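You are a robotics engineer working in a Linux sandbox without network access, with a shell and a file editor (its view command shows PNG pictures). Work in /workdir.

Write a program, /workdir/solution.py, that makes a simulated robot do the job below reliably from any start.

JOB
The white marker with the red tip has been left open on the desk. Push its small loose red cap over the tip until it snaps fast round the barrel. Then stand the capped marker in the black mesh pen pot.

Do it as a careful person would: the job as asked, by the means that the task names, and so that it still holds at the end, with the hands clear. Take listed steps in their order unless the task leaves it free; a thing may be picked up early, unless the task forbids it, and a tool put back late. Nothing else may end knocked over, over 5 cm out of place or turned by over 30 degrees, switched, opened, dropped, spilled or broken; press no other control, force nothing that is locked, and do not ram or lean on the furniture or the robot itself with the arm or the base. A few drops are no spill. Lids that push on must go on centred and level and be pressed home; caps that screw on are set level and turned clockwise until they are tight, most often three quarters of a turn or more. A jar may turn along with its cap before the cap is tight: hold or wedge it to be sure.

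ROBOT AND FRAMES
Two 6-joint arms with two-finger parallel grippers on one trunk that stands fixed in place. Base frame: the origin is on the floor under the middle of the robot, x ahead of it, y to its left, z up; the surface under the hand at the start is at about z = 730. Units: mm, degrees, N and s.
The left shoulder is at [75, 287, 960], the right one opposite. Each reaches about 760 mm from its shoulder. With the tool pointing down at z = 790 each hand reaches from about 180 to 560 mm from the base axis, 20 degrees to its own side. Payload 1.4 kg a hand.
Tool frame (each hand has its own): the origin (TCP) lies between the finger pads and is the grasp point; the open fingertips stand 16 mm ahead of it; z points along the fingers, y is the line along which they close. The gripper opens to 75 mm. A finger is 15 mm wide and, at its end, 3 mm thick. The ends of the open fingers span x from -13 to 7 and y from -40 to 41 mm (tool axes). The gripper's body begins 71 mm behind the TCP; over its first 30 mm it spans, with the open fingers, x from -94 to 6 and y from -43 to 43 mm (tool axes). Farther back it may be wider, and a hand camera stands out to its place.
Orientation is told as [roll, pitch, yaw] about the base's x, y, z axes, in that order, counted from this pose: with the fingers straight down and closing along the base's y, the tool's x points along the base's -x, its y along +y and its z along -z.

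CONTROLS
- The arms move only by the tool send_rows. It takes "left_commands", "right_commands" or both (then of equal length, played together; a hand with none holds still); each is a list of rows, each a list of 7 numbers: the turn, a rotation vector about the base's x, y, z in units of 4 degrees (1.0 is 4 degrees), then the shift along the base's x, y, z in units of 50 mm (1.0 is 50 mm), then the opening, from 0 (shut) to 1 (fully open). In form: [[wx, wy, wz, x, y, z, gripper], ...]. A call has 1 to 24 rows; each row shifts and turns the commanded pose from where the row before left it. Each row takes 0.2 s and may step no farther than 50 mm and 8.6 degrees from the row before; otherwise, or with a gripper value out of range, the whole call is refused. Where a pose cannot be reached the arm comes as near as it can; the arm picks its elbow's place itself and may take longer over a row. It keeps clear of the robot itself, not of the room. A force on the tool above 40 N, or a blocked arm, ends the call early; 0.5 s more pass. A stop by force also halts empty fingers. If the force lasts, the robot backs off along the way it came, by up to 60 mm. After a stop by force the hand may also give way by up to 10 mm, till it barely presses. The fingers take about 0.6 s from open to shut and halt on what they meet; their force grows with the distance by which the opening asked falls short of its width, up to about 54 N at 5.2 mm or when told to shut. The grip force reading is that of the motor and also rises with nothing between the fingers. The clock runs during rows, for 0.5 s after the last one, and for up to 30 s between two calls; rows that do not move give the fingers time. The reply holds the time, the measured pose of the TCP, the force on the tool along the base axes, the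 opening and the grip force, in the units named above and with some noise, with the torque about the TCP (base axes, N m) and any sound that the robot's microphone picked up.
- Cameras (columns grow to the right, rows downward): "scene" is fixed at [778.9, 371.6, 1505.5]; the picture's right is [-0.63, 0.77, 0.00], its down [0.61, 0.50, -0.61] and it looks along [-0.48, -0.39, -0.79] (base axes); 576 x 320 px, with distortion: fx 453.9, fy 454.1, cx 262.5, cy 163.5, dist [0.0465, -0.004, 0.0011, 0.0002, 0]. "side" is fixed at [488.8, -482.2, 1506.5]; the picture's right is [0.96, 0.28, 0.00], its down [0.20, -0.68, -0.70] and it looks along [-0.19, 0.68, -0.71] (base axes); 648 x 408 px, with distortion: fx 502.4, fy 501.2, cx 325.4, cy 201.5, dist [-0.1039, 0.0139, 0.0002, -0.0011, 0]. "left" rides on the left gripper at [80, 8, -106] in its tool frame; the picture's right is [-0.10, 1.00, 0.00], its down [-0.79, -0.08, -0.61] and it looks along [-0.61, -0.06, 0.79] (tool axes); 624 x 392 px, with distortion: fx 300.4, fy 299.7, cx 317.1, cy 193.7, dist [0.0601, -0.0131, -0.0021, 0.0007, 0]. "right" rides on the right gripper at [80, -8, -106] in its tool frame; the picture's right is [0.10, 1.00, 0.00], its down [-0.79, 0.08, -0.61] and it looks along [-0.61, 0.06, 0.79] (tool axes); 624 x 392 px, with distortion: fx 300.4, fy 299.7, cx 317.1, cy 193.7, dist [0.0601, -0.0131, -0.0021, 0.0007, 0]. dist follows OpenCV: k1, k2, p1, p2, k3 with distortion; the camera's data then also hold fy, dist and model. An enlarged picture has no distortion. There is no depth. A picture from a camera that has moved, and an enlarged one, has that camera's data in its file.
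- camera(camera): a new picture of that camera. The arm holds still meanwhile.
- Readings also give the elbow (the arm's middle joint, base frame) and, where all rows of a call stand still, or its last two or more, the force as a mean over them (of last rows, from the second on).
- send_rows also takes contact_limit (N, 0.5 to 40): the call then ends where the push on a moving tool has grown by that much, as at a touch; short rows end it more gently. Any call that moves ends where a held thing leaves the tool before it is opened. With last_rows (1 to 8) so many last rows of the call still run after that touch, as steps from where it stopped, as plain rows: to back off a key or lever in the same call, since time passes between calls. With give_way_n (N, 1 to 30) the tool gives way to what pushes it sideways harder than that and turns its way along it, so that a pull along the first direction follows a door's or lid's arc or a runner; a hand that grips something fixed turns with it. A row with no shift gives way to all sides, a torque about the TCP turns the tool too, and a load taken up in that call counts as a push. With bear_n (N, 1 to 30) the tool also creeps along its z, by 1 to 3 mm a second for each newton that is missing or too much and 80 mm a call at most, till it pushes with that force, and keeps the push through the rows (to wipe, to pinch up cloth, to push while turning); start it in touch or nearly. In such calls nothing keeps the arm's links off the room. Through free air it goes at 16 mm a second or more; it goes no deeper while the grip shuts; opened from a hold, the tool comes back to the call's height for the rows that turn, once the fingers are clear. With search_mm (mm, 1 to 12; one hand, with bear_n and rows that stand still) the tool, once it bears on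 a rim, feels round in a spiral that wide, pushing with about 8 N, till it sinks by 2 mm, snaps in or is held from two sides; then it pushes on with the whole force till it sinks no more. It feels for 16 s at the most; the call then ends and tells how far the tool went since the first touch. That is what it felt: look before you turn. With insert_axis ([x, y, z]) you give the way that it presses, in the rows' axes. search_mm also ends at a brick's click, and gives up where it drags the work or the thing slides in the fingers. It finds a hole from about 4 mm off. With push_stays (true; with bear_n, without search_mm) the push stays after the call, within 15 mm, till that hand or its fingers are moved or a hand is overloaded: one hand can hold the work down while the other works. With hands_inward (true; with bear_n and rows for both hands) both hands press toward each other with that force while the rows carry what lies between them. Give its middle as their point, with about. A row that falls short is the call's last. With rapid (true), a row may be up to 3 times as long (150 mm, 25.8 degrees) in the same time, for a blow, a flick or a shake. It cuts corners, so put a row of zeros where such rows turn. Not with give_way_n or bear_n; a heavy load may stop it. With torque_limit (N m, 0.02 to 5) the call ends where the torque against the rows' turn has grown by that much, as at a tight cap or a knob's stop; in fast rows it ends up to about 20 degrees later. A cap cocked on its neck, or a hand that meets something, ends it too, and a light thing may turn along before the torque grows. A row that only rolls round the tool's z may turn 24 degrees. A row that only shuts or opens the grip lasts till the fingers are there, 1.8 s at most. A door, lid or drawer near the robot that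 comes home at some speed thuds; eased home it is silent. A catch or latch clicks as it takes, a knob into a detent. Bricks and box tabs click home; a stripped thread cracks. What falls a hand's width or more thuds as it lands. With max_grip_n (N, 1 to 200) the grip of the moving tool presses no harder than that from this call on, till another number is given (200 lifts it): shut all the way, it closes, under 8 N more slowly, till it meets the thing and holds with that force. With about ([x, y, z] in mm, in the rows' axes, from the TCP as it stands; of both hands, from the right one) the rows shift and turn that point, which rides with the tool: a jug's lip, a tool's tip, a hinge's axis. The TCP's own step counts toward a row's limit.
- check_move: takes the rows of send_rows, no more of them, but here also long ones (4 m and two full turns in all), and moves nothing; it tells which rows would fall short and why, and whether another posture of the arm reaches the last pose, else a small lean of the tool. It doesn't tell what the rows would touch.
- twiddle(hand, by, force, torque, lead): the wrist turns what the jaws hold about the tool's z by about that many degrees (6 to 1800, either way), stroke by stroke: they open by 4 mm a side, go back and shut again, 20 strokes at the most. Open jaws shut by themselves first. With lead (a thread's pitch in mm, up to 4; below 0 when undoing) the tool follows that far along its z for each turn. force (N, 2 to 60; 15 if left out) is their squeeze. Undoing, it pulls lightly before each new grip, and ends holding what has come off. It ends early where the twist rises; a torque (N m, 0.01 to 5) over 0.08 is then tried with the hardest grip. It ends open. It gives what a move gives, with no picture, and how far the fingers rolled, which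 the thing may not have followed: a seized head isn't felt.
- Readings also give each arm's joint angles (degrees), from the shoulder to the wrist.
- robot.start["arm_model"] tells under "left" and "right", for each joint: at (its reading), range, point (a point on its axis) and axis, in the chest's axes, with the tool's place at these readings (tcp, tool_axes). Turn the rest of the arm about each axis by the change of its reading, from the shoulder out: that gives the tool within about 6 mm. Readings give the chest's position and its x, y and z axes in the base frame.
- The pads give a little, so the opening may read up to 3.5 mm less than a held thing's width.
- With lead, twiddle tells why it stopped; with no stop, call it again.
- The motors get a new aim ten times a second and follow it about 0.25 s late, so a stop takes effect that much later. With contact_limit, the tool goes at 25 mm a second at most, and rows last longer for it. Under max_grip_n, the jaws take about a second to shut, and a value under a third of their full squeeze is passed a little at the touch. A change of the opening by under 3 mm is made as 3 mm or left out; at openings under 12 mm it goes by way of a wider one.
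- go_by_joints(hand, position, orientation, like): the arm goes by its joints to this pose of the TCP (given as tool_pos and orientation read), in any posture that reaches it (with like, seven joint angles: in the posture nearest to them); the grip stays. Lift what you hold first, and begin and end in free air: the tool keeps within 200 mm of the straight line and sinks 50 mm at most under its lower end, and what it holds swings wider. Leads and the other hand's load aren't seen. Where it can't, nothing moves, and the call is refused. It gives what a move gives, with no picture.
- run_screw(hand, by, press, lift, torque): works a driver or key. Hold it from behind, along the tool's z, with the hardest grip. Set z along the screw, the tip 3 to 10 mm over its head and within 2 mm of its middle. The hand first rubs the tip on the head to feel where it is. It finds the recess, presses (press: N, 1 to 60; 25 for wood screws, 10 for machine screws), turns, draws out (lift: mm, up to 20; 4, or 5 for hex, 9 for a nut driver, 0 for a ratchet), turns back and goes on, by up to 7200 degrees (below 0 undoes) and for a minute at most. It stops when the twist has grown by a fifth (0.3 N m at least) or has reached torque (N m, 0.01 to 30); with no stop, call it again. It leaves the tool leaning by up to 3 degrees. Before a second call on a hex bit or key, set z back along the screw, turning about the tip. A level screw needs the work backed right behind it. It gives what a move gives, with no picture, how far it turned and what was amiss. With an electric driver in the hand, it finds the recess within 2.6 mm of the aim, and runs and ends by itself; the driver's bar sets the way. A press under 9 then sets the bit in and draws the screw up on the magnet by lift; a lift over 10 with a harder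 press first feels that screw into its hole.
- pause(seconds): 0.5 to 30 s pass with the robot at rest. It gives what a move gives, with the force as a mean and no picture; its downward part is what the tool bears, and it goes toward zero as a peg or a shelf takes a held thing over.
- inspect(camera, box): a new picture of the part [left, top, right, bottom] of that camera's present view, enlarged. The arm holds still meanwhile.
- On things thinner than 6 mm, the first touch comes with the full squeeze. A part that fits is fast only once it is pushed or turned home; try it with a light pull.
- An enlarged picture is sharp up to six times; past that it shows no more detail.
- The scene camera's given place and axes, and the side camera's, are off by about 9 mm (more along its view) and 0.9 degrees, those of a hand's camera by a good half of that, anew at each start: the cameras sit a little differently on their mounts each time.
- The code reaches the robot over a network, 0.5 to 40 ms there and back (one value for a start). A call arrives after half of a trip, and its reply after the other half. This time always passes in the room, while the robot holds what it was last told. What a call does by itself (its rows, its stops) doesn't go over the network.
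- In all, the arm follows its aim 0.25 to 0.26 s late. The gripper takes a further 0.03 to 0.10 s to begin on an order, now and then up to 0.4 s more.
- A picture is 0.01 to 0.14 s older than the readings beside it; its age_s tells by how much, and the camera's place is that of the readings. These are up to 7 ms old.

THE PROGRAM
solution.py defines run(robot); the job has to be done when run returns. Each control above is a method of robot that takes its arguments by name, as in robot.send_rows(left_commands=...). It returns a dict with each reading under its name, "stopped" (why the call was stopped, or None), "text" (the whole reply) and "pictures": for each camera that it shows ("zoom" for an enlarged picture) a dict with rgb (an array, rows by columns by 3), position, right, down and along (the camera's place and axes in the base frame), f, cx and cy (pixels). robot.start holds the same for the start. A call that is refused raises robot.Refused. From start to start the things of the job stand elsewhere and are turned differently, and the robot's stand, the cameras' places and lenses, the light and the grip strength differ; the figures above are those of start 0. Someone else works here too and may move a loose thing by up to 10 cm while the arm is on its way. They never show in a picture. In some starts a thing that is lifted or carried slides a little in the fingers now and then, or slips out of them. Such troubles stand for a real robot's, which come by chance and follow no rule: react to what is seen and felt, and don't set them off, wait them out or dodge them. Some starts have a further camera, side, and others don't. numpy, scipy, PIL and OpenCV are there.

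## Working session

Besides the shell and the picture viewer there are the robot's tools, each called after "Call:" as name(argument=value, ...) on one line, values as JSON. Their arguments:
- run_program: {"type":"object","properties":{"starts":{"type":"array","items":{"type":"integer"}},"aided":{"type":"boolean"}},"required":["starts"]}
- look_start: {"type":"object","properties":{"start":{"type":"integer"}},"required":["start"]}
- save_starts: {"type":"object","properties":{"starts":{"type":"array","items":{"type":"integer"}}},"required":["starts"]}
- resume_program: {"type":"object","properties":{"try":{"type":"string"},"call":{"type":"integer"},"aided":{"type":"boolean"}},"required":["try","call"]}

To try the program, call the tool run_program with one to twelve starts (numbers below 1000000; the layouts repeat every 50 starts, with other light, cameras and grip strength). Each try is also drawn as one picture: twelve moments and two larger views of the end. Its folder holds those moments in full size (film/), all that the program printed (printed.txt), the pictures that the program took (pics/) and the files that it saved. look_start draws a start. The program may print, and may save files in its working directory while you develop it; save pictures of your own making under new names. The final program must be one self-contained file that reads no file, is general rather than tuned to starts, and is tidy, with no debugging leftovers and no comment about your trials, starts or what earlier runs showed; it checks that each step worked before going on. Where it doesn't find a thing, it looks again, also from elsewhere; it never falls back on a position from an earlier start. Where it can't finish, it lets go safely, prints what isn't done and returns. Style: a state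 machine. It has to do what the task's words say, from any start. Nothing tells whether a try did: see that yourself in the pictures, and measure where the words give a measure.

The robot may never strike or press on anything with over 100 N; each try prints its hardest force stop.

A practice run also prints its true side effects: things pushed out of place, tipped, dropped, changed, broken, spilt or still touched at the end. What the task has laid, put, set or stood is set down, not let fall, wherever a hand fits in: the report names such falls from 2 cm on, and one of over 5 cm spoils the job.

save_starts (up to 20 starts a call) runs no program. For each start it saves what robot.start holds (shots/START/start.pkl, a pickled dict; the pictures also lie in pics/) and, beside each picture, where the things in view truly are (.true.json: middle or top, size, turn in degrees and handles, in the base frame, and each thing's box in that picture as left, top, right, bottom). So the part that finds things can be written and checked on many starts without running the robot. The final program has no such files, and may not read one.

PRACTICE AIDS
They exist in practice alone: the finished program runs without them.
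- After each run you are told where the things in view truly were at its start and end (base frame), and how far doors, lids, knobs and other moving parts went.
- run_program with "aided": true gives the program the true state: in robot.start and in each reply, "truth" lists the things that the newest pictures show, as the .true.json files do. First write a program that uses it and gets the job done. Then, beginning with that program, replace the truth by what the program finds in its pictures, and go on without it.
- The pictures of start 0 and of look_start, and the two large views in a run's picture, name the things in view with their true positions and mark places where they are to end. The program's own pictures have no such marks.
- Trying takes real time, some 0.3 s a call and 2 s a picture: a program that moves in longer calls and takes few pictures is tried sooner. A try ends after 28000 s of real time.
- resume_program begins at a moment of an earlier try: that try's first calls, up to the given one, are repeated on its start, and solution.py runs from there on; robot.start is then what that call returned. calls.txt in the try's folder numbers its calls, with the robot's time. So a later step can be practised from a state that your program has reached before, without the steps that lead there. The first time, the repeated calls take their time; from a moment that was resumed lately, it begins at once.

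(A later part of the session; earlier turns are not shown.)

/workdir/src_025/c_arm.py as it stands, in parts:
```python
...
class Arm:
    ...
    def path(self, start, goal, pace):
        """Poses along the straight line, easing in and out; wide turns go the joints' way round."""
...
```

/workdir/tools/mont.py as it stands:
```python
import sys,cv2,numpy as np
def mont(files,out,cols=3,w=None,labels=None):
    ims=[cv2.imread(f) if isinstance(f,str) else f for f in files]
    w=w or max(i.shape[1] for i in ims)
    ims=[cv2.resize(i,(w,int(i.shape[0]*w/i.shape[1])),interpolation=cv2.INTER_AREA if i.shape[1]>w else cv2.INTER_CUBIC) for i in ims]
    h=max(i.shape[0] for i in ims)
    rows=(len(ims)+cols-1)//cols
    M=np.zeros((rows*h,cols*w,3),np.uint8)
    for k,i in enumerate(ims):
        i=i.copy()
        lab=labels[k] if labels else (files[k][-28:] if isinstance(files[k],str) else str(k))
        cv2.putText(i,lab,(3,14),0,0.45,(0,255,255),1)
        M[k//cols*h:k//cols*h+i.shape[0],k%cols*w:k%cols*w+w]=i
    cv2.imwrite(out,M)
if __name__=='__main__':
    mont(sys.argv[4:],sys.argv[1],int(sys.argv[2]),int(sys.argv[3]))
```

View /workdir/viz/m.png

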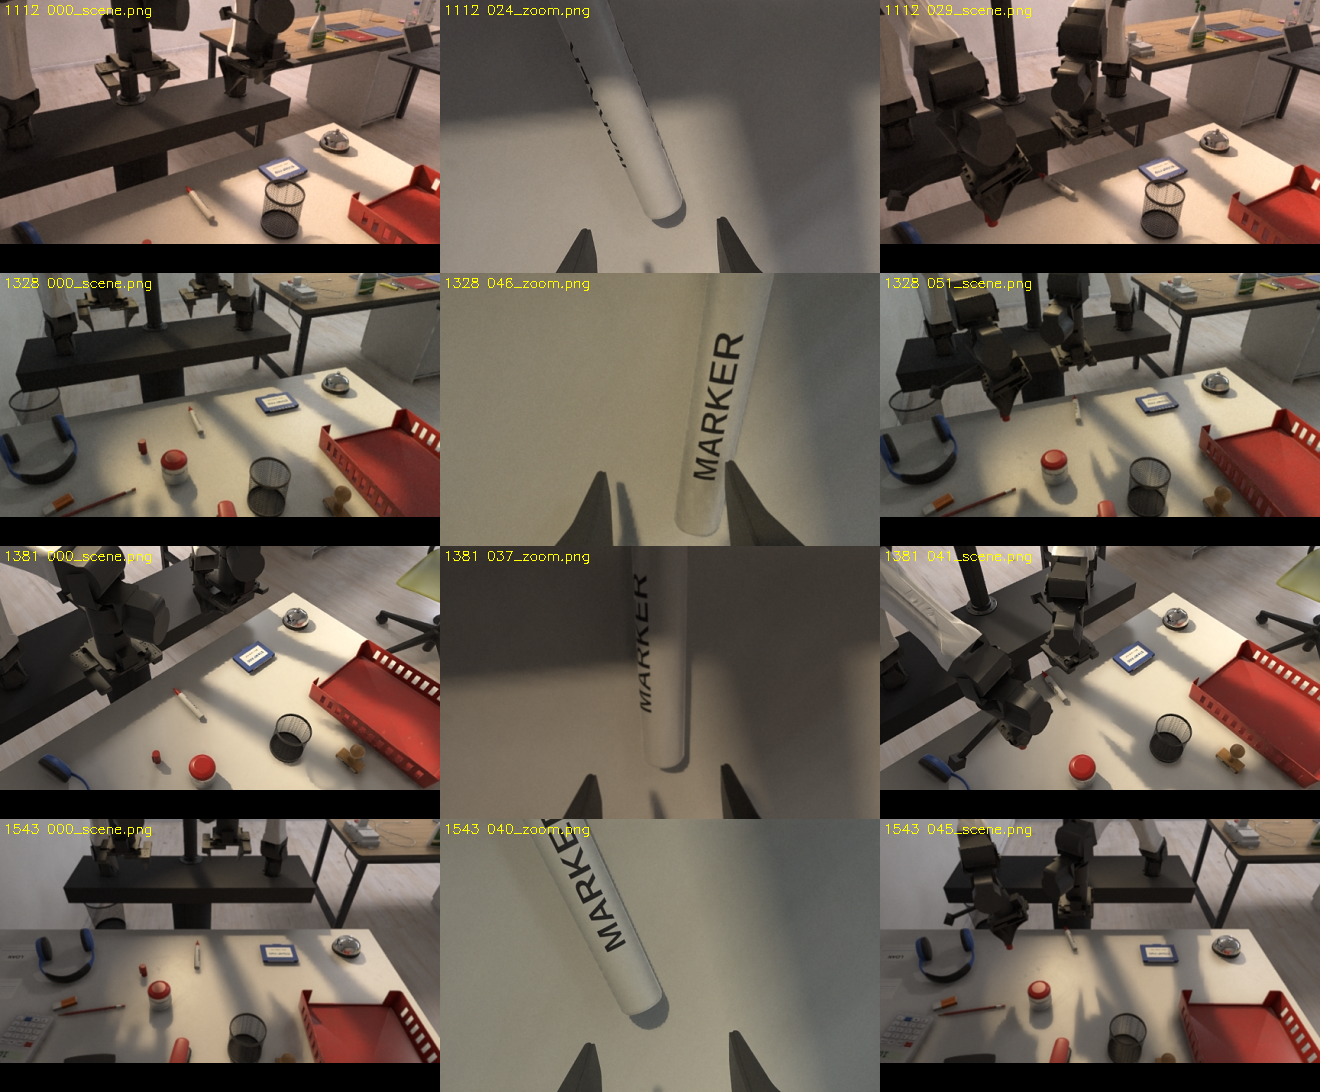

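View /workdir/viz/m2.png

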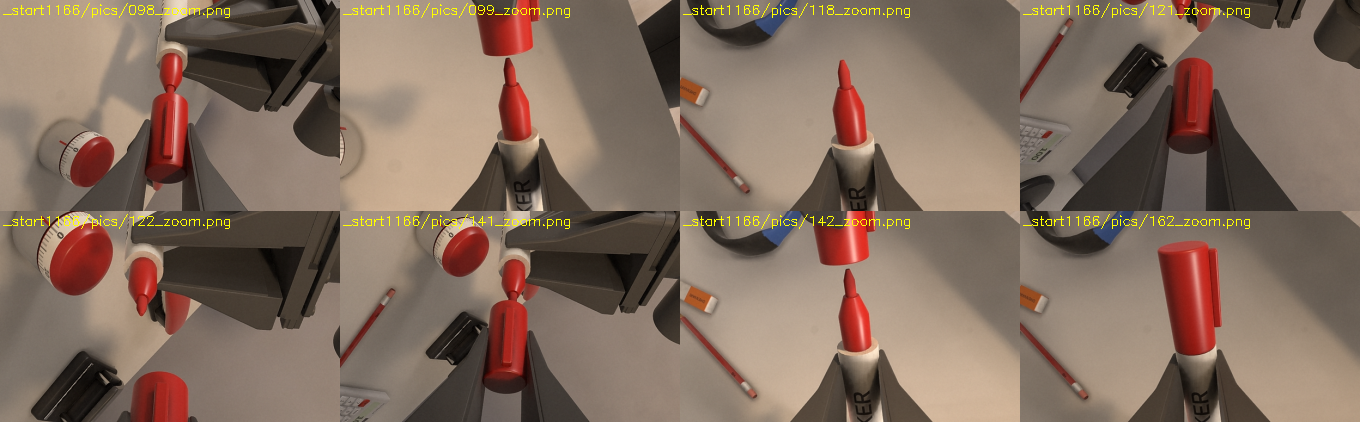

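Call:
run_program(starts=[2000,2055,2109,2163,2218,2272,2326,2380,2434,2488,2541,2596], aided=false)

```text
start 2000: the program ran to its end; ended at 175 s after 144 calls; force stops 0; side effects: none; picture: runs/045_start2000/film.png
truly, at the start (base frame, mm): marker middle [316.0, 29.0, 739.0], turned -90.0 degrees; pen pot middle [565.0, 198.0, 779.0], turned -112.0 degrees; ink pad lid middle [310.0, 290.0, 742.0], turned to -0.0 degrees (shut 0.0, open 170.0); marker cap middle [400.0, -132.0, 750.0], turned -90.0 degrees; ink pad middle [314.0, 290.0, 735.0], turned -90.0 degrees; dial middle [500.0, -70.0, 778.0], turned to 0.0 degrees (shut 0.0, open 355.0); kitchen timer middle [500.0, -70.0, 747.0], turned -90.0 degrees; headphones middle [350.0, -370.0, 767.0], turned -70.0 degrees; pencil middle [530.0, -250.0, 734.0], turned -80.0 degrees; desk bell middle [290.0, 510.0, 761.0], turned -90.0 degrees; eraser middle [510.0, -330.0, 736.0], turned -65.0 degrees
truly, at the end (base frame, mm): marker middle [571.0, 195.0, 797.0], turned 83.0 degrees; pen pot middle [565.0, 198.0, 779.0], turned -112.0 degrees; dial middle [500.0, -70.0, 778.0], turned to 0.0 degrees (shut 0.0, open 355.0); marker cap middle [572.0, 194.0, 849.0], turned -52.0 degrees; kitchen timer middle [500.0, -70.0, 747.0], turned -90.0 degrees; pencil middle [530.0, -250.0, 734.0], turned -80.0 degrees; ink pad lid middle [310.0, 290.0, 742.0], turned to -0.0 degrees (shut 0.0, open 170.0); ink pad middle [314.0, 290.0, 735.0], turned -90.0 degrees; eraser middle [510.0, -330.0, 736.0], turned -65.0 degrees; hole punch lever middle [730.0, -191.0, 788.0], turned to -0.0 degrees (shut 0.0, open 16.0); stapler arm middle [711.0, -10.0, 771.0], turned to -0.0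 degrees (shut 0.0, open 9.0); headphones middle [350.0, -370.0, 767.0], turned -70.0 degrees; hole punch middle [740.0, -190.0, 749.0], turned -85.0 degrees; stapler middle [710.0, -10.0, 746.0], turned -10.0 degrees; calculator middle [620.0, -400.0, 740.0], turned -98.0 degrees; rubber stamp middle [700.0, 230.0, 769.0], turned 0.0 degrees
truly, parts that move: ink pad lid turns from 0 (shut) to 170 (open) degrees: -0 at the start, -0 to -0 on the way, -0 at the end; dial turns from 0 (shut) to 355 (open) degrees: 0 at the start, 0 to 0 on the way, 0 at the end; hole punch lever turns from 0 (shut) to 16 (open) degrees: -0 at the start, -0 to -0 on the way, -0 at the end; stapler arm turns from 0 (shut) to 9 (open) degrees: -0 at the start, -0 to -0 on the way, -0 at the end
Done: the capped marker stands in the pot.

start 2055: the program ran to its end; ended at 180 s after 158 calls; force stops 0; side effects: none; picture: runs/045_start2055/film.png
truly, at the start (base frame, mm): marker middle [367.0, 29.0, 739.0], turned -90.0 degrees; pen pot middle [499.0, 55.0, 779.0], turned -72.0 degrees; marker cap middle [450.0, -132.0, 750.0], turned -90.0 degrees; headphones middle [400.0, -370.0, 767.0], turned -70.0 degrees; ink pad lid middle [360.0, 290.0, 742.0], turned to -0.0 degrees (shut 0.0, open 170.0); ink pad middle [364.0, 290.0, 735.0], turned -90.0 degrees; dial middle [550.0, -70.0, 778.0], turned to 0.0 degrees (shut 0.0, open 355.0); kitchen timer middle [550.0, -70.0, 747.0], turned -90.0 degrees; pencil middle [580.0, -250.0, 734.0], turned -80.0 degrees; eraser middle [560.0, -330.0, 736.0], turned -65.0 degrees
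truly, at the end (base frame, mm): marker middle [507.0, 49.0, 797.0], turned 35.0 degrees; pen pot middle [499.0, 55.0, 779.0], turned -72.0 degrees; marker cap middle [507.0, 48.0, 849.0], turned -108.0 degrees; dial middle [550.0, -70.0, 778.0], turned to 0.0 degrees (shut 0.0, open 355.0); kitchen timer middle [550.0, -70.0, 747.0], turned -90.0 degrees; headphones middle [400.0, -370.0, 767.0], turned -70.0 degrees; pencil middle [580.0, -250.0, 734.0], turned -80.0 degrees; eraser middle [560.0, -330.0, 736.0], turned -65.0 degrees; ink pad lid middle [360.0, 290.0, 742.0], turned to -0.0 degrees (shut 0.0, open 170.0); ink pad middle [364.0, 290.0, 735.0], turned -90.0 degrees
truly, parts that move: ink pad lid turns from 0 (shut) to 170 (open) degrees: -0 at the start, -0 to -0 on the way, -0 at the end; dial turns from 0 (shut) to 355 (open) degrees: 0 at the start, 0 to 0 on the way, 0 at the end; hole punch lever turns from 0 (shut) to 16 (open) degrees: -0 at the start, -0 to -0 on the way, -0 at the end; stapler arm turns from 0 (shut) to 9 (open) degrees: -0 at the start, -0 to -0 on the way, -0 at the end
Done: the capped marker stands in the pot.

start 2109: the program ran to its end; ended at 200 s after 175 calls; force stops 0; side effects: none; picture: runs/045_start2109/film.png
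truly, at the start (base frame, mm): marker middle [316.0, 79.0, 739.0], turned -90.0 degrees; pen pot middle [645.0, 193.0, 779.0], turned -110.0 degrees; marker cap middle [400.0, -82.0, 750.0], turned -90.0 degrees; ink pad lid middle [310.0, 340.0, 742.0], turned to -0.0 degrees (shut 0.0, open 170.0); ink pad middle [314.0, 340.0, 735.0], turned -90.0 degrees; headphones middle [350.0, -320.0, 767.0], turned -70.0 degrees; dial middle [500.0, -20.0, 778.0], turned to 0.0 degrees (shut 0.0, open 355.0); kitchen timer middle [500.0, -20.0, 747.0], turned -90.0 degrees; pencil middle [530.0, -200.0, 734.0], turned -80.0 degrees; eraser middle [510.0, -280.0, 736.0], turned -65.0 degrees
truly, at the end (base frame, mm): marker middle [650.0, 189.0, 797.0], turned 78.0 degrees; pen pot middle [645.0, 193.0, 779.0], turned -110.0 degrees; dial middle [500.0, -20.0, 778.0], turned to 0.0 degrees (shut 0.0, open 355.0); marker cap middle [651.0, 188.0, 849.0], turned -55.0 degrees; pencil middle [530.0, -200.0, 734.0], turned -80.0 degrees; kitchen timer middle [500.0, -20.0, 747.0], turned -90.0 degrees; hole punch lever middle [730.0, -141.0, 788.0], turned to -0.0 degrees (shut 0.0, open 16.0); eraser middle [510.0, -280.0, 736.0], turned -65.0 degrees; hole punch middle [740.0, -140.0, 749.0], turned -85.0 degrees; stapler arm middle [711.0, 40.0, 771.0], turned to -0.0 degrees (shut 0.0, open 9.0); calculator middle [620.0, -350.0, 740.0], turned -98.0 degrees; headphones middle [350.0, -320.0, 767.0], turned -70.0 degrees; ink pad lid middle [310.0, 340.0, 742.0], turned to -0.0 degrees (shut 0.0, open 170.0); ink pad middle [314.0, 340.0, 735.0], turned -90.0 degrees; stapler middle [710.0, 40.0, 746.0], turned -10.0 degrees; rubber stamp middle [700.0, 280.0, 769.0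], turned 0.0 degrees
truly, parts that move: ink pad lid turns from 0 (shut) to 170 (open) degrees: -0 at the start, -0 to -0 on the way, -0 at the end; dial turns from 0 (shut) to 355 (open) degrees: 0 at the start, 0 to 0 on the way, 0 at the end; hole punch lever turns from 0 (shut) to 16 (open) degrees: -0 at the start, -0 to -0 on the way, -0 at the end; stapler arm turns from 0 (shut) to 9 (open) degrees: -0 at the start, -0 to -0 on the way, -0 at the end
Done: the capped marker stands in the pot.

start 2163: the program ran to its end; ended at 178 s after 148 calls; force stops 0; side effects: none; picture: runs/045_start2163/film.png
truly, at the start (base frame, mm): marker middle [316.0, -21.0, 739.0], turned -90.0 degrees; pen pot middle [640.0, 47.0, 779.0], turned 34.0 degrees; marker cap middle [400.0, -182.0, 750.0], turned -90.0 degrees; ink pad lid middle [310.0, 240.0, 742.0], turned to -0.0 degrees (shut 0.0, open 170.0); ink pad middle [314.0, 240.0, 735.0], turned -90.0 degrees; dial middle [500.0, -120.0, 778.0], turned to 0.0 degrees (shut 0.0, open 355.0); headphones middle [350.0, -420.0, 767.0], turned -70.0 degrees; kitchen timer middle [500.0, -120.0, 747.0], turned -90.0 degrees; pencil middle [530.0, -300.0, 734.0], turned -80.0 degrees; eraser middle [510.0, -380.0, 736.0], turned -65.0 degrees
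truly, at the end (base frame, mm): marker middle [645.0, 50.0, 797.0], turned 81.0 degrees; pen pot middle [640.0, 47.0, 779.0], turned 34.0 degrees; dial middle [500.0, -120.0, 778.0], turned to 0.0 degrees (shut 0.0, open 355.0); kitchen timer middle [500.0, -120.0, 747.0], turned -90.0 degrees; marker cap middle [646.0, 48.0, 849.0], turned -65.0 degrees; pencil middle [530.0, -300.0, 734.0], turned -80.0 degrees; stapler arm middle [711.0, -60.0, 771.0], turned to -0.0 degrees (shut 0.0, open 9.0); hole punch lever middle [730.0, -241.0, 788.0], turned to -0.0 degrees (shut 0.0, open 16.0); stapler middle [710.0, -60.0, 746.0], turned -10.0 degrees; hole punch middle [740.0, -240.0, 749.0], turned -85.0 degrees; eraser middle [510.0, -380.0, 736.0], turned -65.0 degrees; ink pad lid middle [310.0, 240.0, 742.0], turned to -0.0 degrees (shut 0.0, open 170.0); ink pad middle [314.0, 240.0, 735.0], turned -90.0 degrees; rubber stamp middle [700.0, 180.0, 769.0], turned 0.0 degrees; calculator middle [620.0, -450.0, 740.0], turned -98.0 degrees; headphones middle [350.0, -420.0, 767.0], turned -70.0 degrees
truly, parts that move: ink pad lid turns from 0 (shut) to 170 (open) degrees: -0 at the start, -0 to -0 on the way, -0 at the end; dial turns from 0 (shut) to 355 (open) degrees: 0 at the start, 0 to 0 on the way, 0 at the end; hole punch lever turns from 0 (shut) to 16 (open) degrees: -0 at the start, -0 to -0 on the way, -0 at the end; stapler arm turns from 0 (shut) to 9 (open) degrees: -0 at the start, -0 to -0 on the way, -0 at the end
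Done: the capped marker stands in the pot.

start 2218: the program ran to its end; ended at 202 s after 175 calls; force stops 0; side effects: none; picture: runs/045_start2218/film.png
truly, at the start (base frame, mm): marker middle [367.0, 29.0, 739.0], turned -90.0 degrees; pen pot middle [622.0, 42.0, 779.0], turned -167.0 degrees; marker cap middle [450.0, -132.0, 750.0], turned -90.0 degrees; ink pad lid middle [360.0, 290.0, 742.0], turned to -0.0 degrees (shut 0.0, open 170.0); ink pad middle [364.0, 290.0, 735.0], turned -90.0 degrees; dial middle [550.0, -70.0, 778.0], turned to 0.0 degrees (shut 0.0, open 355.0); headphones middle [400.0, -370.0, 767.0], turned -70.0 degrees; kitchen timer middle [550.0, -70.0, 747.0], turned -90.0 degrees; pencil middle [580.0, -250.0, 734.0], turned -80.0 degrees; eraser middle [560.0, -330.0, 736.0], turned -65.0 degrees
truly, at the end (base frame, mm): marker middle [628.0, 37.0, 797.0], turned 25.0 degrees; pen pot middle [621.0, 42.0, 779.0], turned -167.0 degrees; marker cap middle [627.0, 35.0, 849.0], turned -99.0 degrees; dial middle [550.0, -70.0, 778.0], turned to 0.0 degrees (shut 0.0, open 355.0); kitchen timer middle [550.0, -70.0, 747.0], turned -90.0 degrees; headphones middle [400.0, -370.0, 767.0], turned -70.0 degrees; eraser middle [560.0, -330.0, 736.0], turned -65.0 degrees; pencil middle [580.0, -250.0, 734.0], turned -80.0 degrees; ink pad lid middle [360.0, 290.0, 742.0], turned to -0.0 degrees (shut 0.0, open 170.0); ink pad middle [364.0, 290.0, 735.0], turned -90.0 degrees; stapler arm middle [761.0, -10.0, 771.0], turned to -0.0 degrees (shut 0.0, open 9.0); calculator middle [670.0, -400.0, 740.0], turned -98.0 degrees; loan card middle [500.0, -550.0, 730.0], turned -90.0 degrees; hole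 punch lever middle [780.0, -191.0, 788.0], turned to -0.0 degrees (shut 0.0, open 16.0); stapler middle [760.0, -10.0, 746.0], turned -10.0 degrees; loan card middle [350.0, -550.0, 730.0], turned -90.0 degrees
truly, parts that move: ink pad lid turns from 0 (shut) to 170 (open) degrees: -0 at the start, -0 to -0 on the way, -0 at the end; dial turns from 0 (shut) to 355 (open) degrees: 0 at the start, 0 to 0 on the way, 0 at the end; hole punch lever turns from 0 (shut) to 16 (open) degrees: -0 at the start, -0 to -0 on the way, -0 at the end; stapler arm turns from 0 (shut) to 9 (open) degrees: -0 at the start, -0 to -0 on the way, -0 at the end
Done: the capped marker stands in the pot.

start 2272: the program ran to its end; ended at 168 s after 141 calls; force stops 0; side effects: none; picture: runs/045_start2272/film.png
truly, at the start (base frame, mm): marker middle [366.0, -21.0, 739.0], turned -90.0 degrees; pen pot middle [486.0, 174.0, 779.0], turned -150.0 degrees; ink pad lid middle [360.0, 240.0, 742.0], turned to -0.0 degrees (shut 0.0, open 170.0); ink pad middle [364.0, 240.0, 735.0], turned -90.0 degrees; marker cap middle [450.0, -182.0, 750.0], turned -90.0 degrees; dial middle [550.0, -120.0, 778.0], turned to 0.0 degrees (shut 0.0, open 355.0); kitchen timer middle [550.0, -120.0, 747.0], turned -90.0 degrees; desk bell middle [340.0, 460.0, 761.0], turned -90.0 degrees; headphones middle [400.0, -420.0, 767.0], turned -70.0 degrees
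truly, at the end (base frame, mm): marker middle [493.0, 174.0, 797.0], turned 55.0 degrees; pen pot middle [486.0, 174.0, 779.0], turned -150.0 degrees; marker cap middle [493.0, 172.0, 849.0], turned -68.0 degrees; ink pad lid middle [360.0, 240.0, 742.0], turned to -0.0 degrees (shut 0.0, open 170.0); ink pad middle [364.0, 240.0, 735.0], turned -90.0 degrees; dial middle [550.0, -120.0, 778.0], turned to 0.0 degrees (shut 0.0, open 355.0); kitchen timer middle [550.0, -120.0, 747.0], turned -90.0 degrees; desk bell middle [340.0, 460.0, 761.0], turned -90.0 degrees; headphones middle [400.0, -420.0, 767.0], turned -70.0 degrees
truly, parts that move: ink pad lid turns from 0 (shut) to 170 (open) degrees: -0 at the start, -0 to -0 on the way, -0 at the end; dial turns from 0 (shut) to 355 (open) degrees: 0 at the start, 0 to 0 on the way, 0 at the end; hole punch lever turns from 0 (shut) to 16 (open) degrees: -0 at the start, -0 to -0 on the way, -0 at the end; stapler arm turns from 0 (shut) to 9 (open) degrees: -0 at the start, -0 to -0 on the way, -0 at the end
Done: the capped marker stands in the pot.

start 2326: the program ran to its end; ended at 186 s after 162 calls; force stops 0; side effects: none; picture: runs/045_start2326/film.png
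truly, at the start (base frame, mm): marker middle [417.0, 29.0, 739.0], turned -90.0 degrees; pen pot middle [522.0, 143.0, 779.0], turned 130.0 degrees; marker cap middle [500.0, -132.0, 750.0], turned -90.0 degrees; ink pad lid middle [410.0, 290.0, 742.0], turned to -0.0 degrees (shut 0.0, open 170.0); ink pad middle [414.0, 290.0, 735.0], turned -90.0 degrees; headphones middle [450.0, -370.0, 767.0], turned -70.0 degrees; dial middle [600.0, -70.0, 778.0], turned to 0.0 degrees (shut 0.0, open 355.0); kitchen timer middle [600.0, -70.0, 747.0], turned -90.0 degrees; pencil middle [630.0, -250.0, 734.0], turned -80.0 degrees
truly, at the end (base frame, mm): marker middle [527.0, 139.0, 797.0], turned 173.0 degrees; pen pot middle [522.0, 143.0, 779.0], turned 130.0 degrees; marker cap middle [529.0, 140.0, 849.0], turned 30.0 degrees; ink pad lid middle [410.0, 290.0, 742.0], turned to -0.0 degrees (shut 0.0, open 170.0); ink pad middle [414.0, 290.0, 735.0], turned -90.0 degrees; headphones middle [450.0, -370.0, 767.0], turned -70.0 degrees; dial middle [600.0, -70.0, 778.0], turned to 0.0 degrees (shut 0.0, open 355.0); kitchen timer middle [600.0, -70.0, 747.0], turned -90.0 degrees; eraser middle [610.0, -330.0, 736.0], turned -65.0 degrees; pencil middle [630.0, -250.0, 734.0], turned -80.0 degrees; loan card middle [400.0, -550.0, 730.0], turned -90.0 degrees
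truly, parts that move: ink pad lid turns from 0 (shut) to 170 (open) degrees: -0 at the start, -0 to -0 on the way, -0 at the end; dial turns from 0 (shut) to 355 (open) degrees: 0 at the start, 0 to 0 on the way, 0 at the end; hole punch lever turns from 0 (shut) to 16 (open) degrees: -0 at the start, -0 to -0 on the way, -0 at the end; stapler arm turns from 0 (shut) to 9 (open) degrees: -0 at the start, -0 to -0 on the way, -0 at the end
Done: the capped marker stands in the pot.

start 2380: the program ran to its end; ended at 195 s after 178 calls; force stops 0; side effects: none; picture: runs/045_start2380/film.png
truly, at the start (base frame, mm): marker middle [367.0, 29.0, 739.0], turned -90.0 degrees; pen pot middle [565.0, 93.0, 779.0], turned -155.0 degrees; marker cap middle [450.0, -132.0, 750.0], turned -90.0 degrees; ink pad lid middle [360.0, 290.0, 742.0], turned to -0.0 degrees (shut 0.0, open 170.0); ink pad middle [364.0, 290.0, 735.0], turned -90.0 degrees; dial middle [550.0, -70.0, 778.0], turned to 0.0 degrees (shut 0.0, open 355.0); headphones middle [400.0, -370.0, 767.0], turned -70.0 degrees; kitchen timer middle [550.0, -70.0, 747.0], turned -90.0 degrees
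truly, at the end (base frame, mm): marker middle [571.0, 93.0, 797.0], turned 70.0 degrees; pen pot middle [565.0, 93.0, 779.0], turned -155.0 degrees; dial middle [550.0, -70.0, 778.0], turned to 0.0 degrees (shut 0.0, open 355.0); kitchen timer middle [550.0, -70.0, 747.0], turned -90.0 degrees; marker cap middle [571.0, 92.0, 849.0], turned -70.0 degrees; pencil middle [580.0, -250.0, 734.0], turned -80.0 degrees; eraser middle [560.0, -330.0, 736.0], turned -65.0 degrees; ink pad lid middle [360.0, 290.0, 742.0], turned to -0.0 degrees (shut 0.0, open 170.0); ink pad middle [364.0, 290.0, 735.0], turned -90.0 degrees; headphones middle [400.0, -370.0, 767.0], turned -70.0 degrees; hole punch lever middle [780.0, -191.0, 788.0], turned to -0.0 degrees (shut 0.0, open 16.0); stapler arm middle [761.0, -10.0, 771.0], turned to -0.0 degrees (shut 0.0, open 9.0); stapler middle [760.0, -10.0, 746.0], turned -10.0 degrees; hole punch middle [790.0, -190.0, 749.0], turned -85.0 degrees; calculator middle [670.0, -400.0, 740.0], turned -98.0 degrees
truly, parts that move: ink pad lid turns from 0 (shut) to 170 (open) degrees: -0 at the start, -0 to -0 on the way, -0 at the end; dial turns from 0 (shut) to 355 (open) degrees: 0 at the start, 0 to 0 on the way, 0 at the end; hole punch lever turns from 0 (shut) to 16 (open) degrees: -0 at the start, -0 to -0 on the way, -0 at the end; stapler arm turns from 0 (shut) to 9 (open) degrees: -0 at the start, -0 to -0 on the way, -0 at the end
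Done: the capped marker stands in the pot.

start 2434: the program ran to its end; ended at 180 s after 153 calls; force stops 0; side effects: none; picture: runs/045_start2434/film.png
truly, at the start (base frame, mm): marker middle [366.0, -21.0, 739.0], turned -90.0 degrees; pen pot middle [643.0, 39.0, 779.0], turned -112.0 degrees; marker cap middle [450.0, -182.0, 750.0], turned -90.0 degrees; ink pad lid middle [360.0, 240.0, 742.0], turned to -0.0 degrees (shut 0.0, open 170.0); ink pad middle [364.0, 240.0, 735.0], turned -90.0 degrees; dial middle [550.0, -120.0, 778.0], turned to 0.0 degrees (shut 0.0, open 355.0); headphones middle [400.0, -420.0, 767.0], turned -70.0 degrees; kitchen timer middle [550.0, -120.0, 747.0], turned -90.0 degrees; pencil middle [580.0, -300.0, 734.0], turned -80.0 degrees; eraser middle [560.0, -380.0, 736.0], turned -65.0 degrees
truly, at the end (base frame, mm): marker middle [646.0, 37.0, 797.0], turned 57.0 degrees; pen pot middle [642.0, 39.0, 779.0], turned -112.0 degrees; dial middle [550.0, -120.0, 778.0], turned to 0.0 degrees (shut 0.0, open 355.0); marker cap middle [646.0, 36.0, 849.0], turned -80.0 degrees; kitchen timer middle [550.0, -120.0, 747.0], turned -90.0 degrees; pencil middle [580.0, -300.0, 734.0], turned -80.0 degrees; headphones middle [400.0, -420.0, 767.0], turned -70.0 degrees; eraser middle [560.0, -380.0, 736.0], turned -65.0 degrees; ink pad lid middle [360.0, 240.0, 742.0], turned to -0.0 degrees (shut 0.0, open 170.0); ink pad middle [364.0, 240.0, 735.0], turned -90.0 degrees; hole punch lever middle [780.0, -241.0, 788.0], turned to -0.0 degrees (shut 0.0, open 16.0); calculator middle [670.0, -450.0, 740.0], turned -98.0 degrees; stapler arm middle [761.0, -60.0, 771.0], turned to -0.0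 degrees (shut 0.0, open 9.0); hole punch middle [790.0, -240.0, 749.0], turned -85.0 degrees; stapler middle [760.0, -60.0, 746.0], turned -10.0 degrees; rubber stamp middle [750.0, 180.0, 769.0], turned 0.0 degrees
truly, parts that move: ink pad lid turns from 0 (shut) to 170 (open) degrees: -0 at the start, -0 to -0 on the way, -0 at the end; dial turns from 0 (shut) to 355 (open) degrees: 0 at the start, 0 to 0 on the way, 0 at the end; hole punch lever turns from 0 (shut) to 16 (open) degrees: -0 at the start, -0 to -0 on the way, -0 at the end; stapler arm turns from 0 (shut) to 9 (open) degrees: -0 at the start, -0 to -0 on the way, -0 at the end
Done: the capped marker stands in the pot.

start 2488: the program ran to its end; ended at 232 s after 223 calls; force stops 0; side effects: none; picture: runs/045_start2488/film.png
truly, at the start (base frame, mm): marker middle [317.0, 29.0, 739.0], turned -90.0 degrees; pen pot middle [530.0, 152.0, 779.0], turned 43.0 degrees; marker cap middle [400.0, -132.0, 750.0], turned -90.0 degrees; ink pad lid middle [310.0, 290.0, 742.0], turned to -0.0 degrees (shut 0.0, open 170.0); ink pad middle [314.0, 290.0, 735.0], turned -90.0 degrees; dial middle [500.0, -70.0, 778.0], turned to 0.0 degrees (shut 0.0, open 355.0); kitchen timer middle [500.0, -70.0, 747.0], turned -90.0 degrees; headphones middle [350.0, -370.0, 767.0], turned -70.0 degrees; pencil middle [530.0, -250.0, 734.0], turned -80.0 degrees; eraser middle [510.0, -330.0, 736.0], turned -65.0 degrees; desk bell middle [290.0, 510.0, 761.0], turned -90.0 degrees
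truly, at the end (base frame, mm): marker middle [540.0, 151.0, 797.0], turned 161.0 degrees; pen pot middle [530.0, 152.0, 779.0], turned 43.0 degrees; marker cap middle [541.0, 152.0, 849.0], turned 32.0 degrees; ink pad lid middle [310.0, 290.0, 742.0], turned to -0.0 degrees (shut 0.0, open 170.0); ink pad middle [314.0, 290.0, 735.0], turned -90.0 degrees; dial middle [500.0, -70.0, 778.0], turned to 0.0 degrees (shut 0.0, open 355.0); headphones middle [350.0, -370.0, 767.0], turned -70.0 degrees; pencil middle [530.0, -250.0, 734.0], turned -80.0 degrees; eraser middle [510.0, -330.0, 736.0], turned -65.0 degrees; kitchen timer middle [500.0, -70.0, 747.0], turned -90.0 degrees; calculator middle [620.0, -400.0, 740.0], turned -98.0 degrees; hole punch lever middle [730.0, -191.0, 788.0], turned to -0.0 degrees (shut 0.0, open 16.0); loan card middle [450.0, -550.0, 730.0], turned -90.0 degrees; loan card middle [300.0, -550.0, 730.0], turned -90.0 degrees; stapler arm middle [711.0, -10.0, 771.0], turned to -0.0 degrees (shut 0.0, open 9.0); rubber stamp middle [700.0, 230.0, 769.0], turned 0.0 degrees
truly, parts that move: ink pad lid turns from 0 (shut) to 170 (open) degrees: -0 at the start, -0 to -0 on the way, -0 at the end; dial turns from 0 (shut) to 355 (open) degrees: 0 at the start, 0 to 0 on the way, 0 at the end; hole punch lever turns from 0 (shut) to 16 (open) degrees: -0 at the start, -0 to -0 on the way, -0 at the end; stapler arm turns from 0 (shut) to 9 (open) degrees: -0 at the start, -0 to -0 on the way, -0 at the end
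Done: the capped marker stands in the pot.

start 2541: the program ran to its end; ended at 176 s after 145 calls; force stops 0; side effects: none; picture: runs/045_start2541/film.png
truly, at the start (base frame, mm): marker middle [366.0, -21.0, 739.0], turned -90.0 degrees; pen pot middle [477.0, 80.0, 779.0], turned 146.0 degrees; ink pad lid middle [360.0, 240.0, 742.0], turned to -0.0 degrees (shut 0.0, open 170.0); marker cap middle [450.0, -182.0, 750.0], turned -90.0 degrees; ink pad middle [364.0, 240.0, 735.0], turned -90.0 degrees; dial middle [550.0, -120.0, 778.0], turned to 0.0 degrees (shut 0.0, open 355.0); kitchen timer middle [550.0, -120.0, 747.0], turned -90.0 degrees; headphones middle [400.0, -420.0, 767.0], turned -70.0 degrees
truly, at the end (base frame, mm): marker middle [485.0, 79.0, 797.0], turned 67.0 degrees; pen pot middle [477.0, 80.0, 779.0], turned 146.0 degrees; marker cap middle [485.0, 77.0, 849.0], turned -72.0 degrees; ink pad lid middle [360.0, 240.0, 742.0], turned to -0.0 degrees (shut 0.0, open 170.0); ink pad middle [364.0, 240.0, 735.0], turned -90.0 degrees; headphones middle [400.0, -420.0, 767.0], turned -70.0 degrees; dial middle [550.0, -120.0, 778.0], turned to 0.0 degrees (shut 0.0, open 355.0); kitchen timer middle [550.0, -120.0, 747.0], turned -90.0 degrees; pencil middle [580.0, -300.0, 734.0], turned -80.0 degrees; eraser middle [560.0, -380.0, 736.0], turned -65.0 degrees
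truly, parts that move: ink pad lid turns from 0 (shut) to 170 (open) degrees: -0 at the start, -0 to -0 on the way, -0 at the end; dial turns from 0 (shut) to 355 (open) degrees: 0 at the start, 0 to 0 on the way, 0 at the end; hole punch lever turns from 0 (shut) to 16 (open) degrees: -0 at the start, -0 to -0 on the way, -0 at the end; stapler arm turns from 0 (shut) to 9 (open) degrees: -0 at the start, -0 to -0 on the way, -0 at the end
Done: the capped marker stands in the pot.

start 2596: the program ran to its end; ended at 198 s after 173 calls; force stops 0; side effects: none; picture: runs/045_start2596/film.png
truly, at the start (base frame, mm): marker middle [416.0, 29.0, 739.0], turned -90.0 degrees; pen pot middle [524.0, 152.0, 779.0], turned -78.0 degrees; marker cap middle [500.0, -132.0, 750.0], turned -90.0 degrees; ink pad lid middle [410.0, 290.0, 742.0], turned to -0.0 degrees (shut 0.0, open 170.0); ink pad middle [414.0, 290.0, 735.0], turned -90.0 degrees; headphones middle [450.0, -370.0, 767.0], turned -70.0 degrees; dial middle [600.0, -70.0, 778.0], turned to 0.0 degrees (shut 0.0, open 355.0); kitchen timer middle [600.0, -70.0, 747.0], turned -90.0 degrees
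truly, at the end (base frame, mm): marker middle [525.0, 150.0, 797.0], turned 80.0 degrees; pen pot middle [524.0, 152.0, 779.0], turned -78.0 degrees; marker cap middle [526.0, 148.0, 849.0], turned -67.0 degrees; ink pad lid middle [410.0, 290.0, 742.0], turned to -0.0 degrees (shut 0.0, open 170.0); ink pad middle [414.0, 290.0, 735.0], turned -90.0 degrees; dial middle [600.0, -70.0, 778.0], turned to 0.0 degrees (shut 0.0, open 355.0); kitchen timer middle [600.0, -70.0, 747.0], turned -90.0 degrees; headphones middle [450.0, -370.0, 767.0], turned -70.0 degrees
truly, parts that move: ink pad lid turns from 0 (shut) to 170 (open) degrees: -0 at the start, -0 to -0 on the way, -0 at the end; dial turns from 0 (shut) to 355 (open) degrees: 0 at the start, 0 to 0 on the way, 0 at the end; hole punch lever turns from 0 (shut) to 16 (open) degrees: -0 at the start, -0 to -0 on the way, -0 at the end; stapler arm turns from 0 (shut) to 9 (open) degrees: -0 at the start, -0 to -0 on the way, -0 at the end
Done: the capped marker stands in the pot.
```

```bash
cd /workdir && for d in runs/045_start*; do [ -d $d ] && echo ${d#runs/045_start} $(awk '{k=$4; if (k=="send_rows") printf "s"; else if (k=="inspect") printf "I"; else printf "C"} END {print ""}' $d/calls.txt); done; cmp solution.py runs/045_start2596/solution.py && cmp solution.py runs/044_start1003/solution.py && echo same
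```

```text
2000 IIIsIsIssIsssssIsssIssssssIssIsIsIssIssssIssssIssIIsssssIIsssssIIssssssssssssssssIssssssssssssIsIsssIsssIsssssssIsssCICICCIsIssIIssssssssssssCII
2055 IIIssIsIssIsssssIssIsssssIsIsIssssssIssIssssIsssssIssIIsssssIIssIIsssssssssssssssssssIsssssssssssssIsIsssIsssIsIssssIsssCICICICIssIsIIIIssIIIssssssssssssssCII
2109 IIIsIsIsssssIssIssssIssIsIsssIssIsssIssIssssssssssIsIsssssIssIsssIsssssssIssIIssssIIsssssIIssssssssssssssssIssssssssssssIsIsIssssIsssssIsssCICICICIsIsIIIIssIIIsssssssssssssCII
2163 IIIsIsIsssssIsssssIsssIssssIssIsIsssssIssIssssIsssssIsIIsIIssIIsssssssssssssssIsssssssssssssIsIssssIssssIssssIssCICICICIssIsIIIIssIIIssssssssssssCII
2218 IIIsIsIsIsssssIssssIsssssssIsssIsIssssIssIsssIsIsssssssssssssssIsIsssssIsssssIssssIssssIssIIssIIssIIsssssssssssssssssIsssssssssssIsIsIssIssssIsssCICICICIsIssIIIssssssssssssCII
2272 IIIsIsIssIsIsssIssssssIsssIsIsIssIsssIsssssIsIIssIIsssIIsssssssssssssssssssIssssssssssssIsIsssssIssIssssIssssCICICICIsIsIIIsssssssssssssssCII
2326 IIIsIsIsIsIssssIssIsIssssIssIsssIssssIssIIssIIsssIIssssssssssssssssssIsssssssssssssIsIsssIssIsssssssCCCCIssIsIssIsssIssssIsssCICICICIsIsIIIIsssssIIIsssssssssssCII
2380 IIIssIsIssIssIsssssIsssIsssssssIsIssIsssssIsssssIssssIsssssIsIIssIIsssssIIsssssIIsssssIIssIIssssssssssssssssIssssssssssssIsIssIsIsIssssIssssCICICICIssIsIIIIssIIIssssssssssssssCII
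2434 IIIsIsIsssssIssIssssIssIsIssIsssssIssIsssssssIsssssIssIIsIIsssssIIsssssssssssssssssIsssssssssssssIsIsIsssssIsIsssssssIsssCICICICIsIssIIIssssssssssssssCII
2488 IIIsIsIsssssIssIssssIssIsIsssssIssIssssIsssssIsIIssIIssIIsssIIsssIIsssssssssssssssssIssssssssssssssssIsIsssssIssIsssssssCCCCIIsIsIsIssIsssIsssssssssCCCCIssIsIsssssIsssssIsssIssssIsssCICICICIsIsIIIIssIIIssssssssssssssssssCII
2541 IIIssIsIssIsIssssIssIsIsIsssssIsIssssIsssssIsIIsIIsssIIsIIssssssssssssssssssIsssssssssssssIsIsssssIsssssIssssssIssssCICICICIsIsIIIssssssssssssCII
2596 IIIssIsIsssssIssIsssssssIsIssIsssssIssIssssIssssIssIIssssssIssIIssssIIsssssIIsssIIssssssssssssssssssIsssssssssssssIsIssssIssIssssssIsssCICICICIsIsIIIIssIIIsssssssssssssssCII
same
```

View /workdir/runs/045_start2488/film.png

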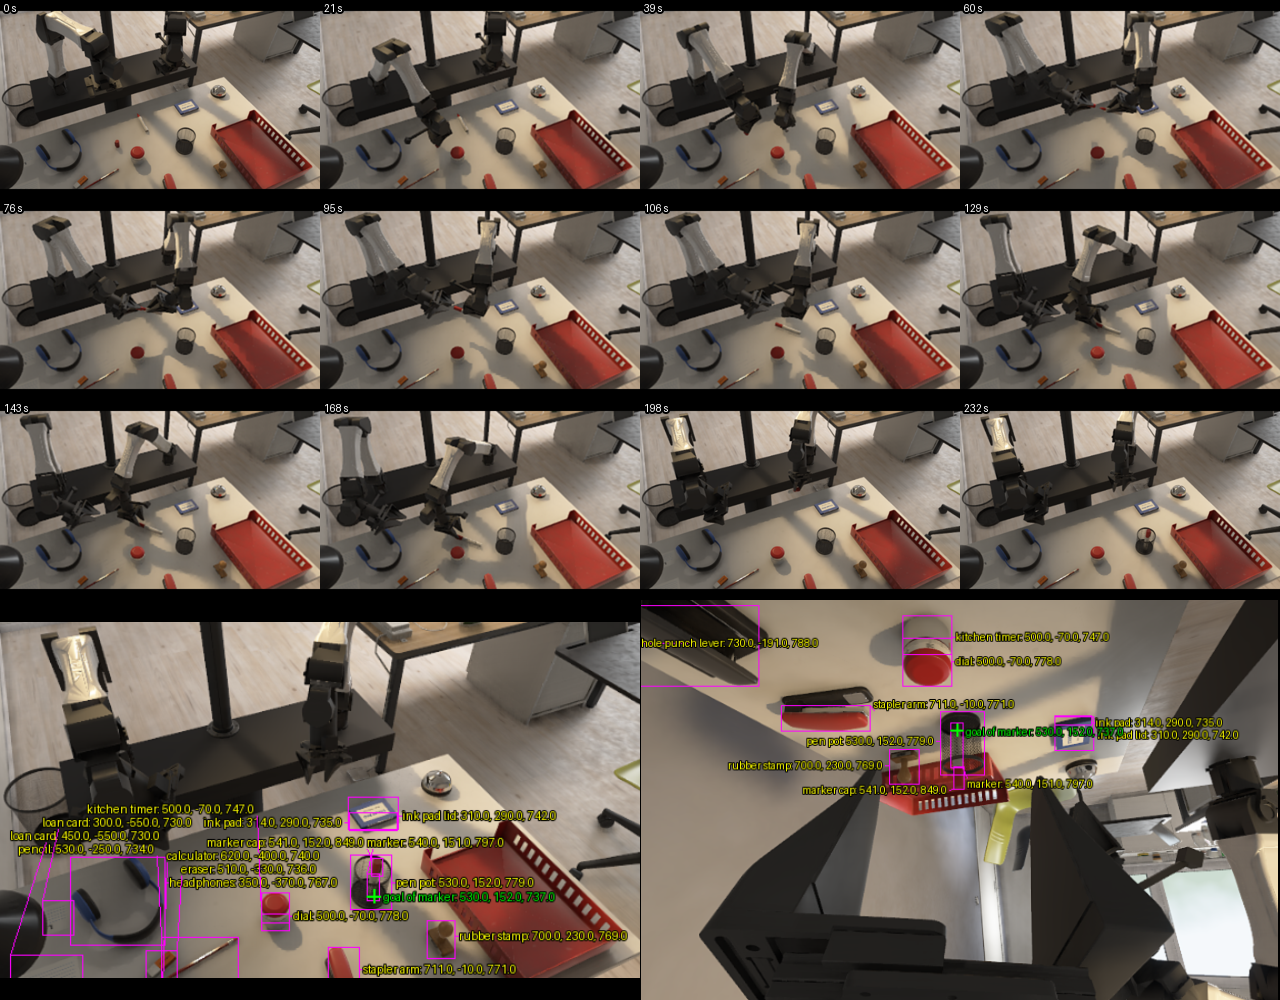

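```bash
cd /workdir && python3 - <<'E'
import glob,sys
sys.path.insert(0,'tools')
from mont import mont
def pics(s): return [f for f in sorted(glob.glob(f'runs/045_start{s}/pics/*.png')) if not f.split('/')[-1].startswith('000')]
files=[];labs=[]
def add(s,fs):
    for f in fs: files.append(f);labs.append(f'{s} '+f.split('/')[-1])
add(2109,pics(2109)[11:16]); add(2218,pics(2218)[11:16])
for s,n in ((2326,1),(2488,2)):
    p=pics(s)
    for f in [f for f in p if f.endswith('_scene.png')][:n]:
        k=p.index(f); add(s,[p[k-2],p[k-1],p[k],p[k+2],p[k+4]])
mont(files,'viz/m.png',5,300,labs)
E
```

```text
(no output)
```

View /workdir/viz/m.png

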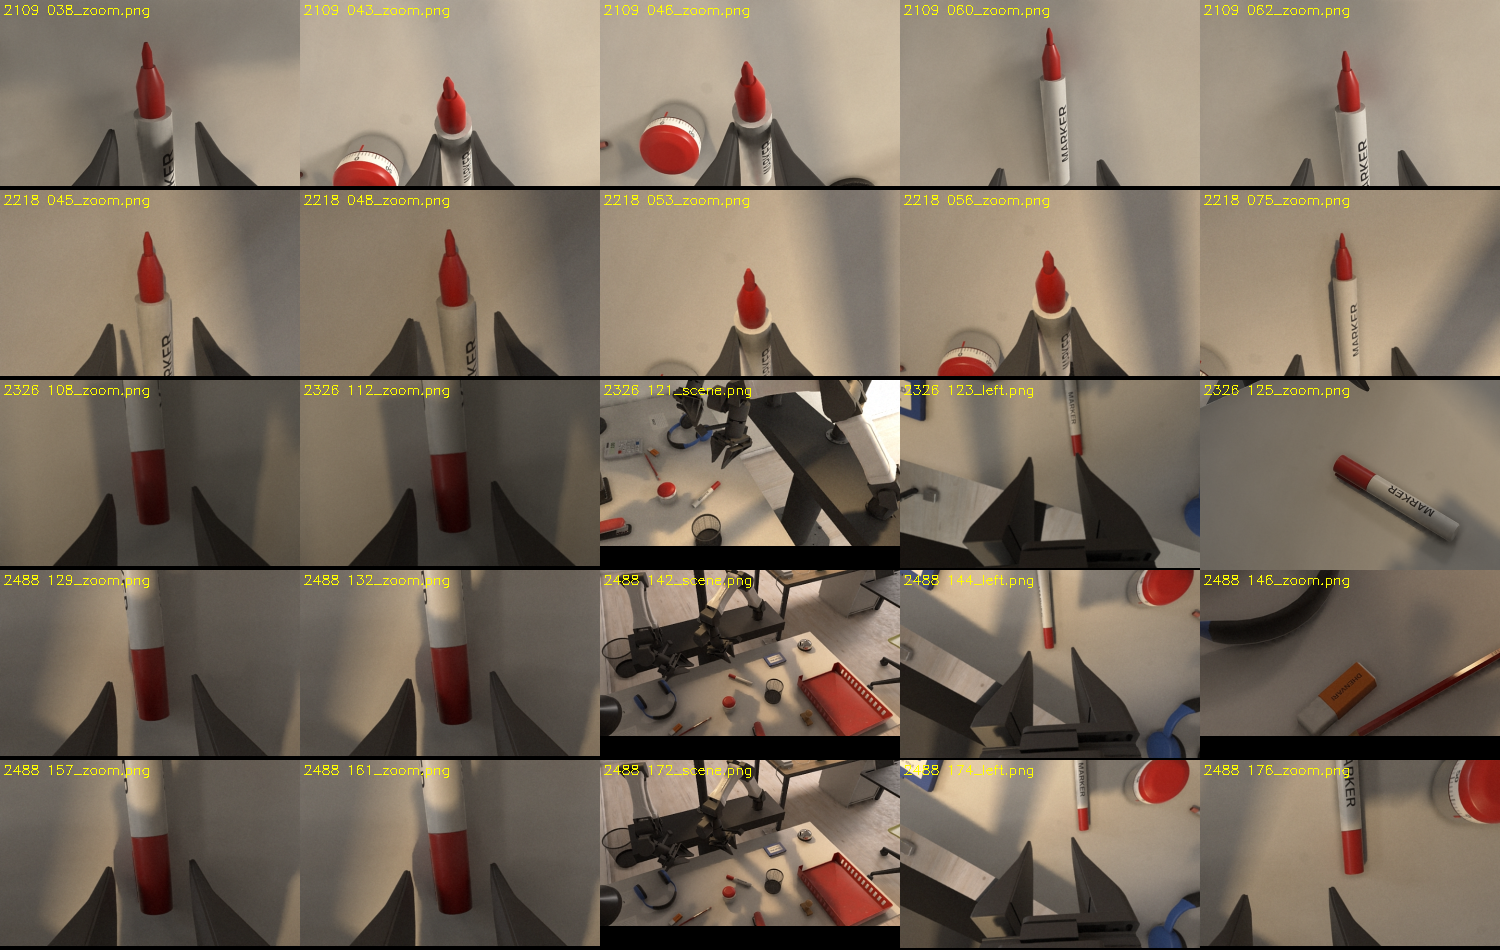

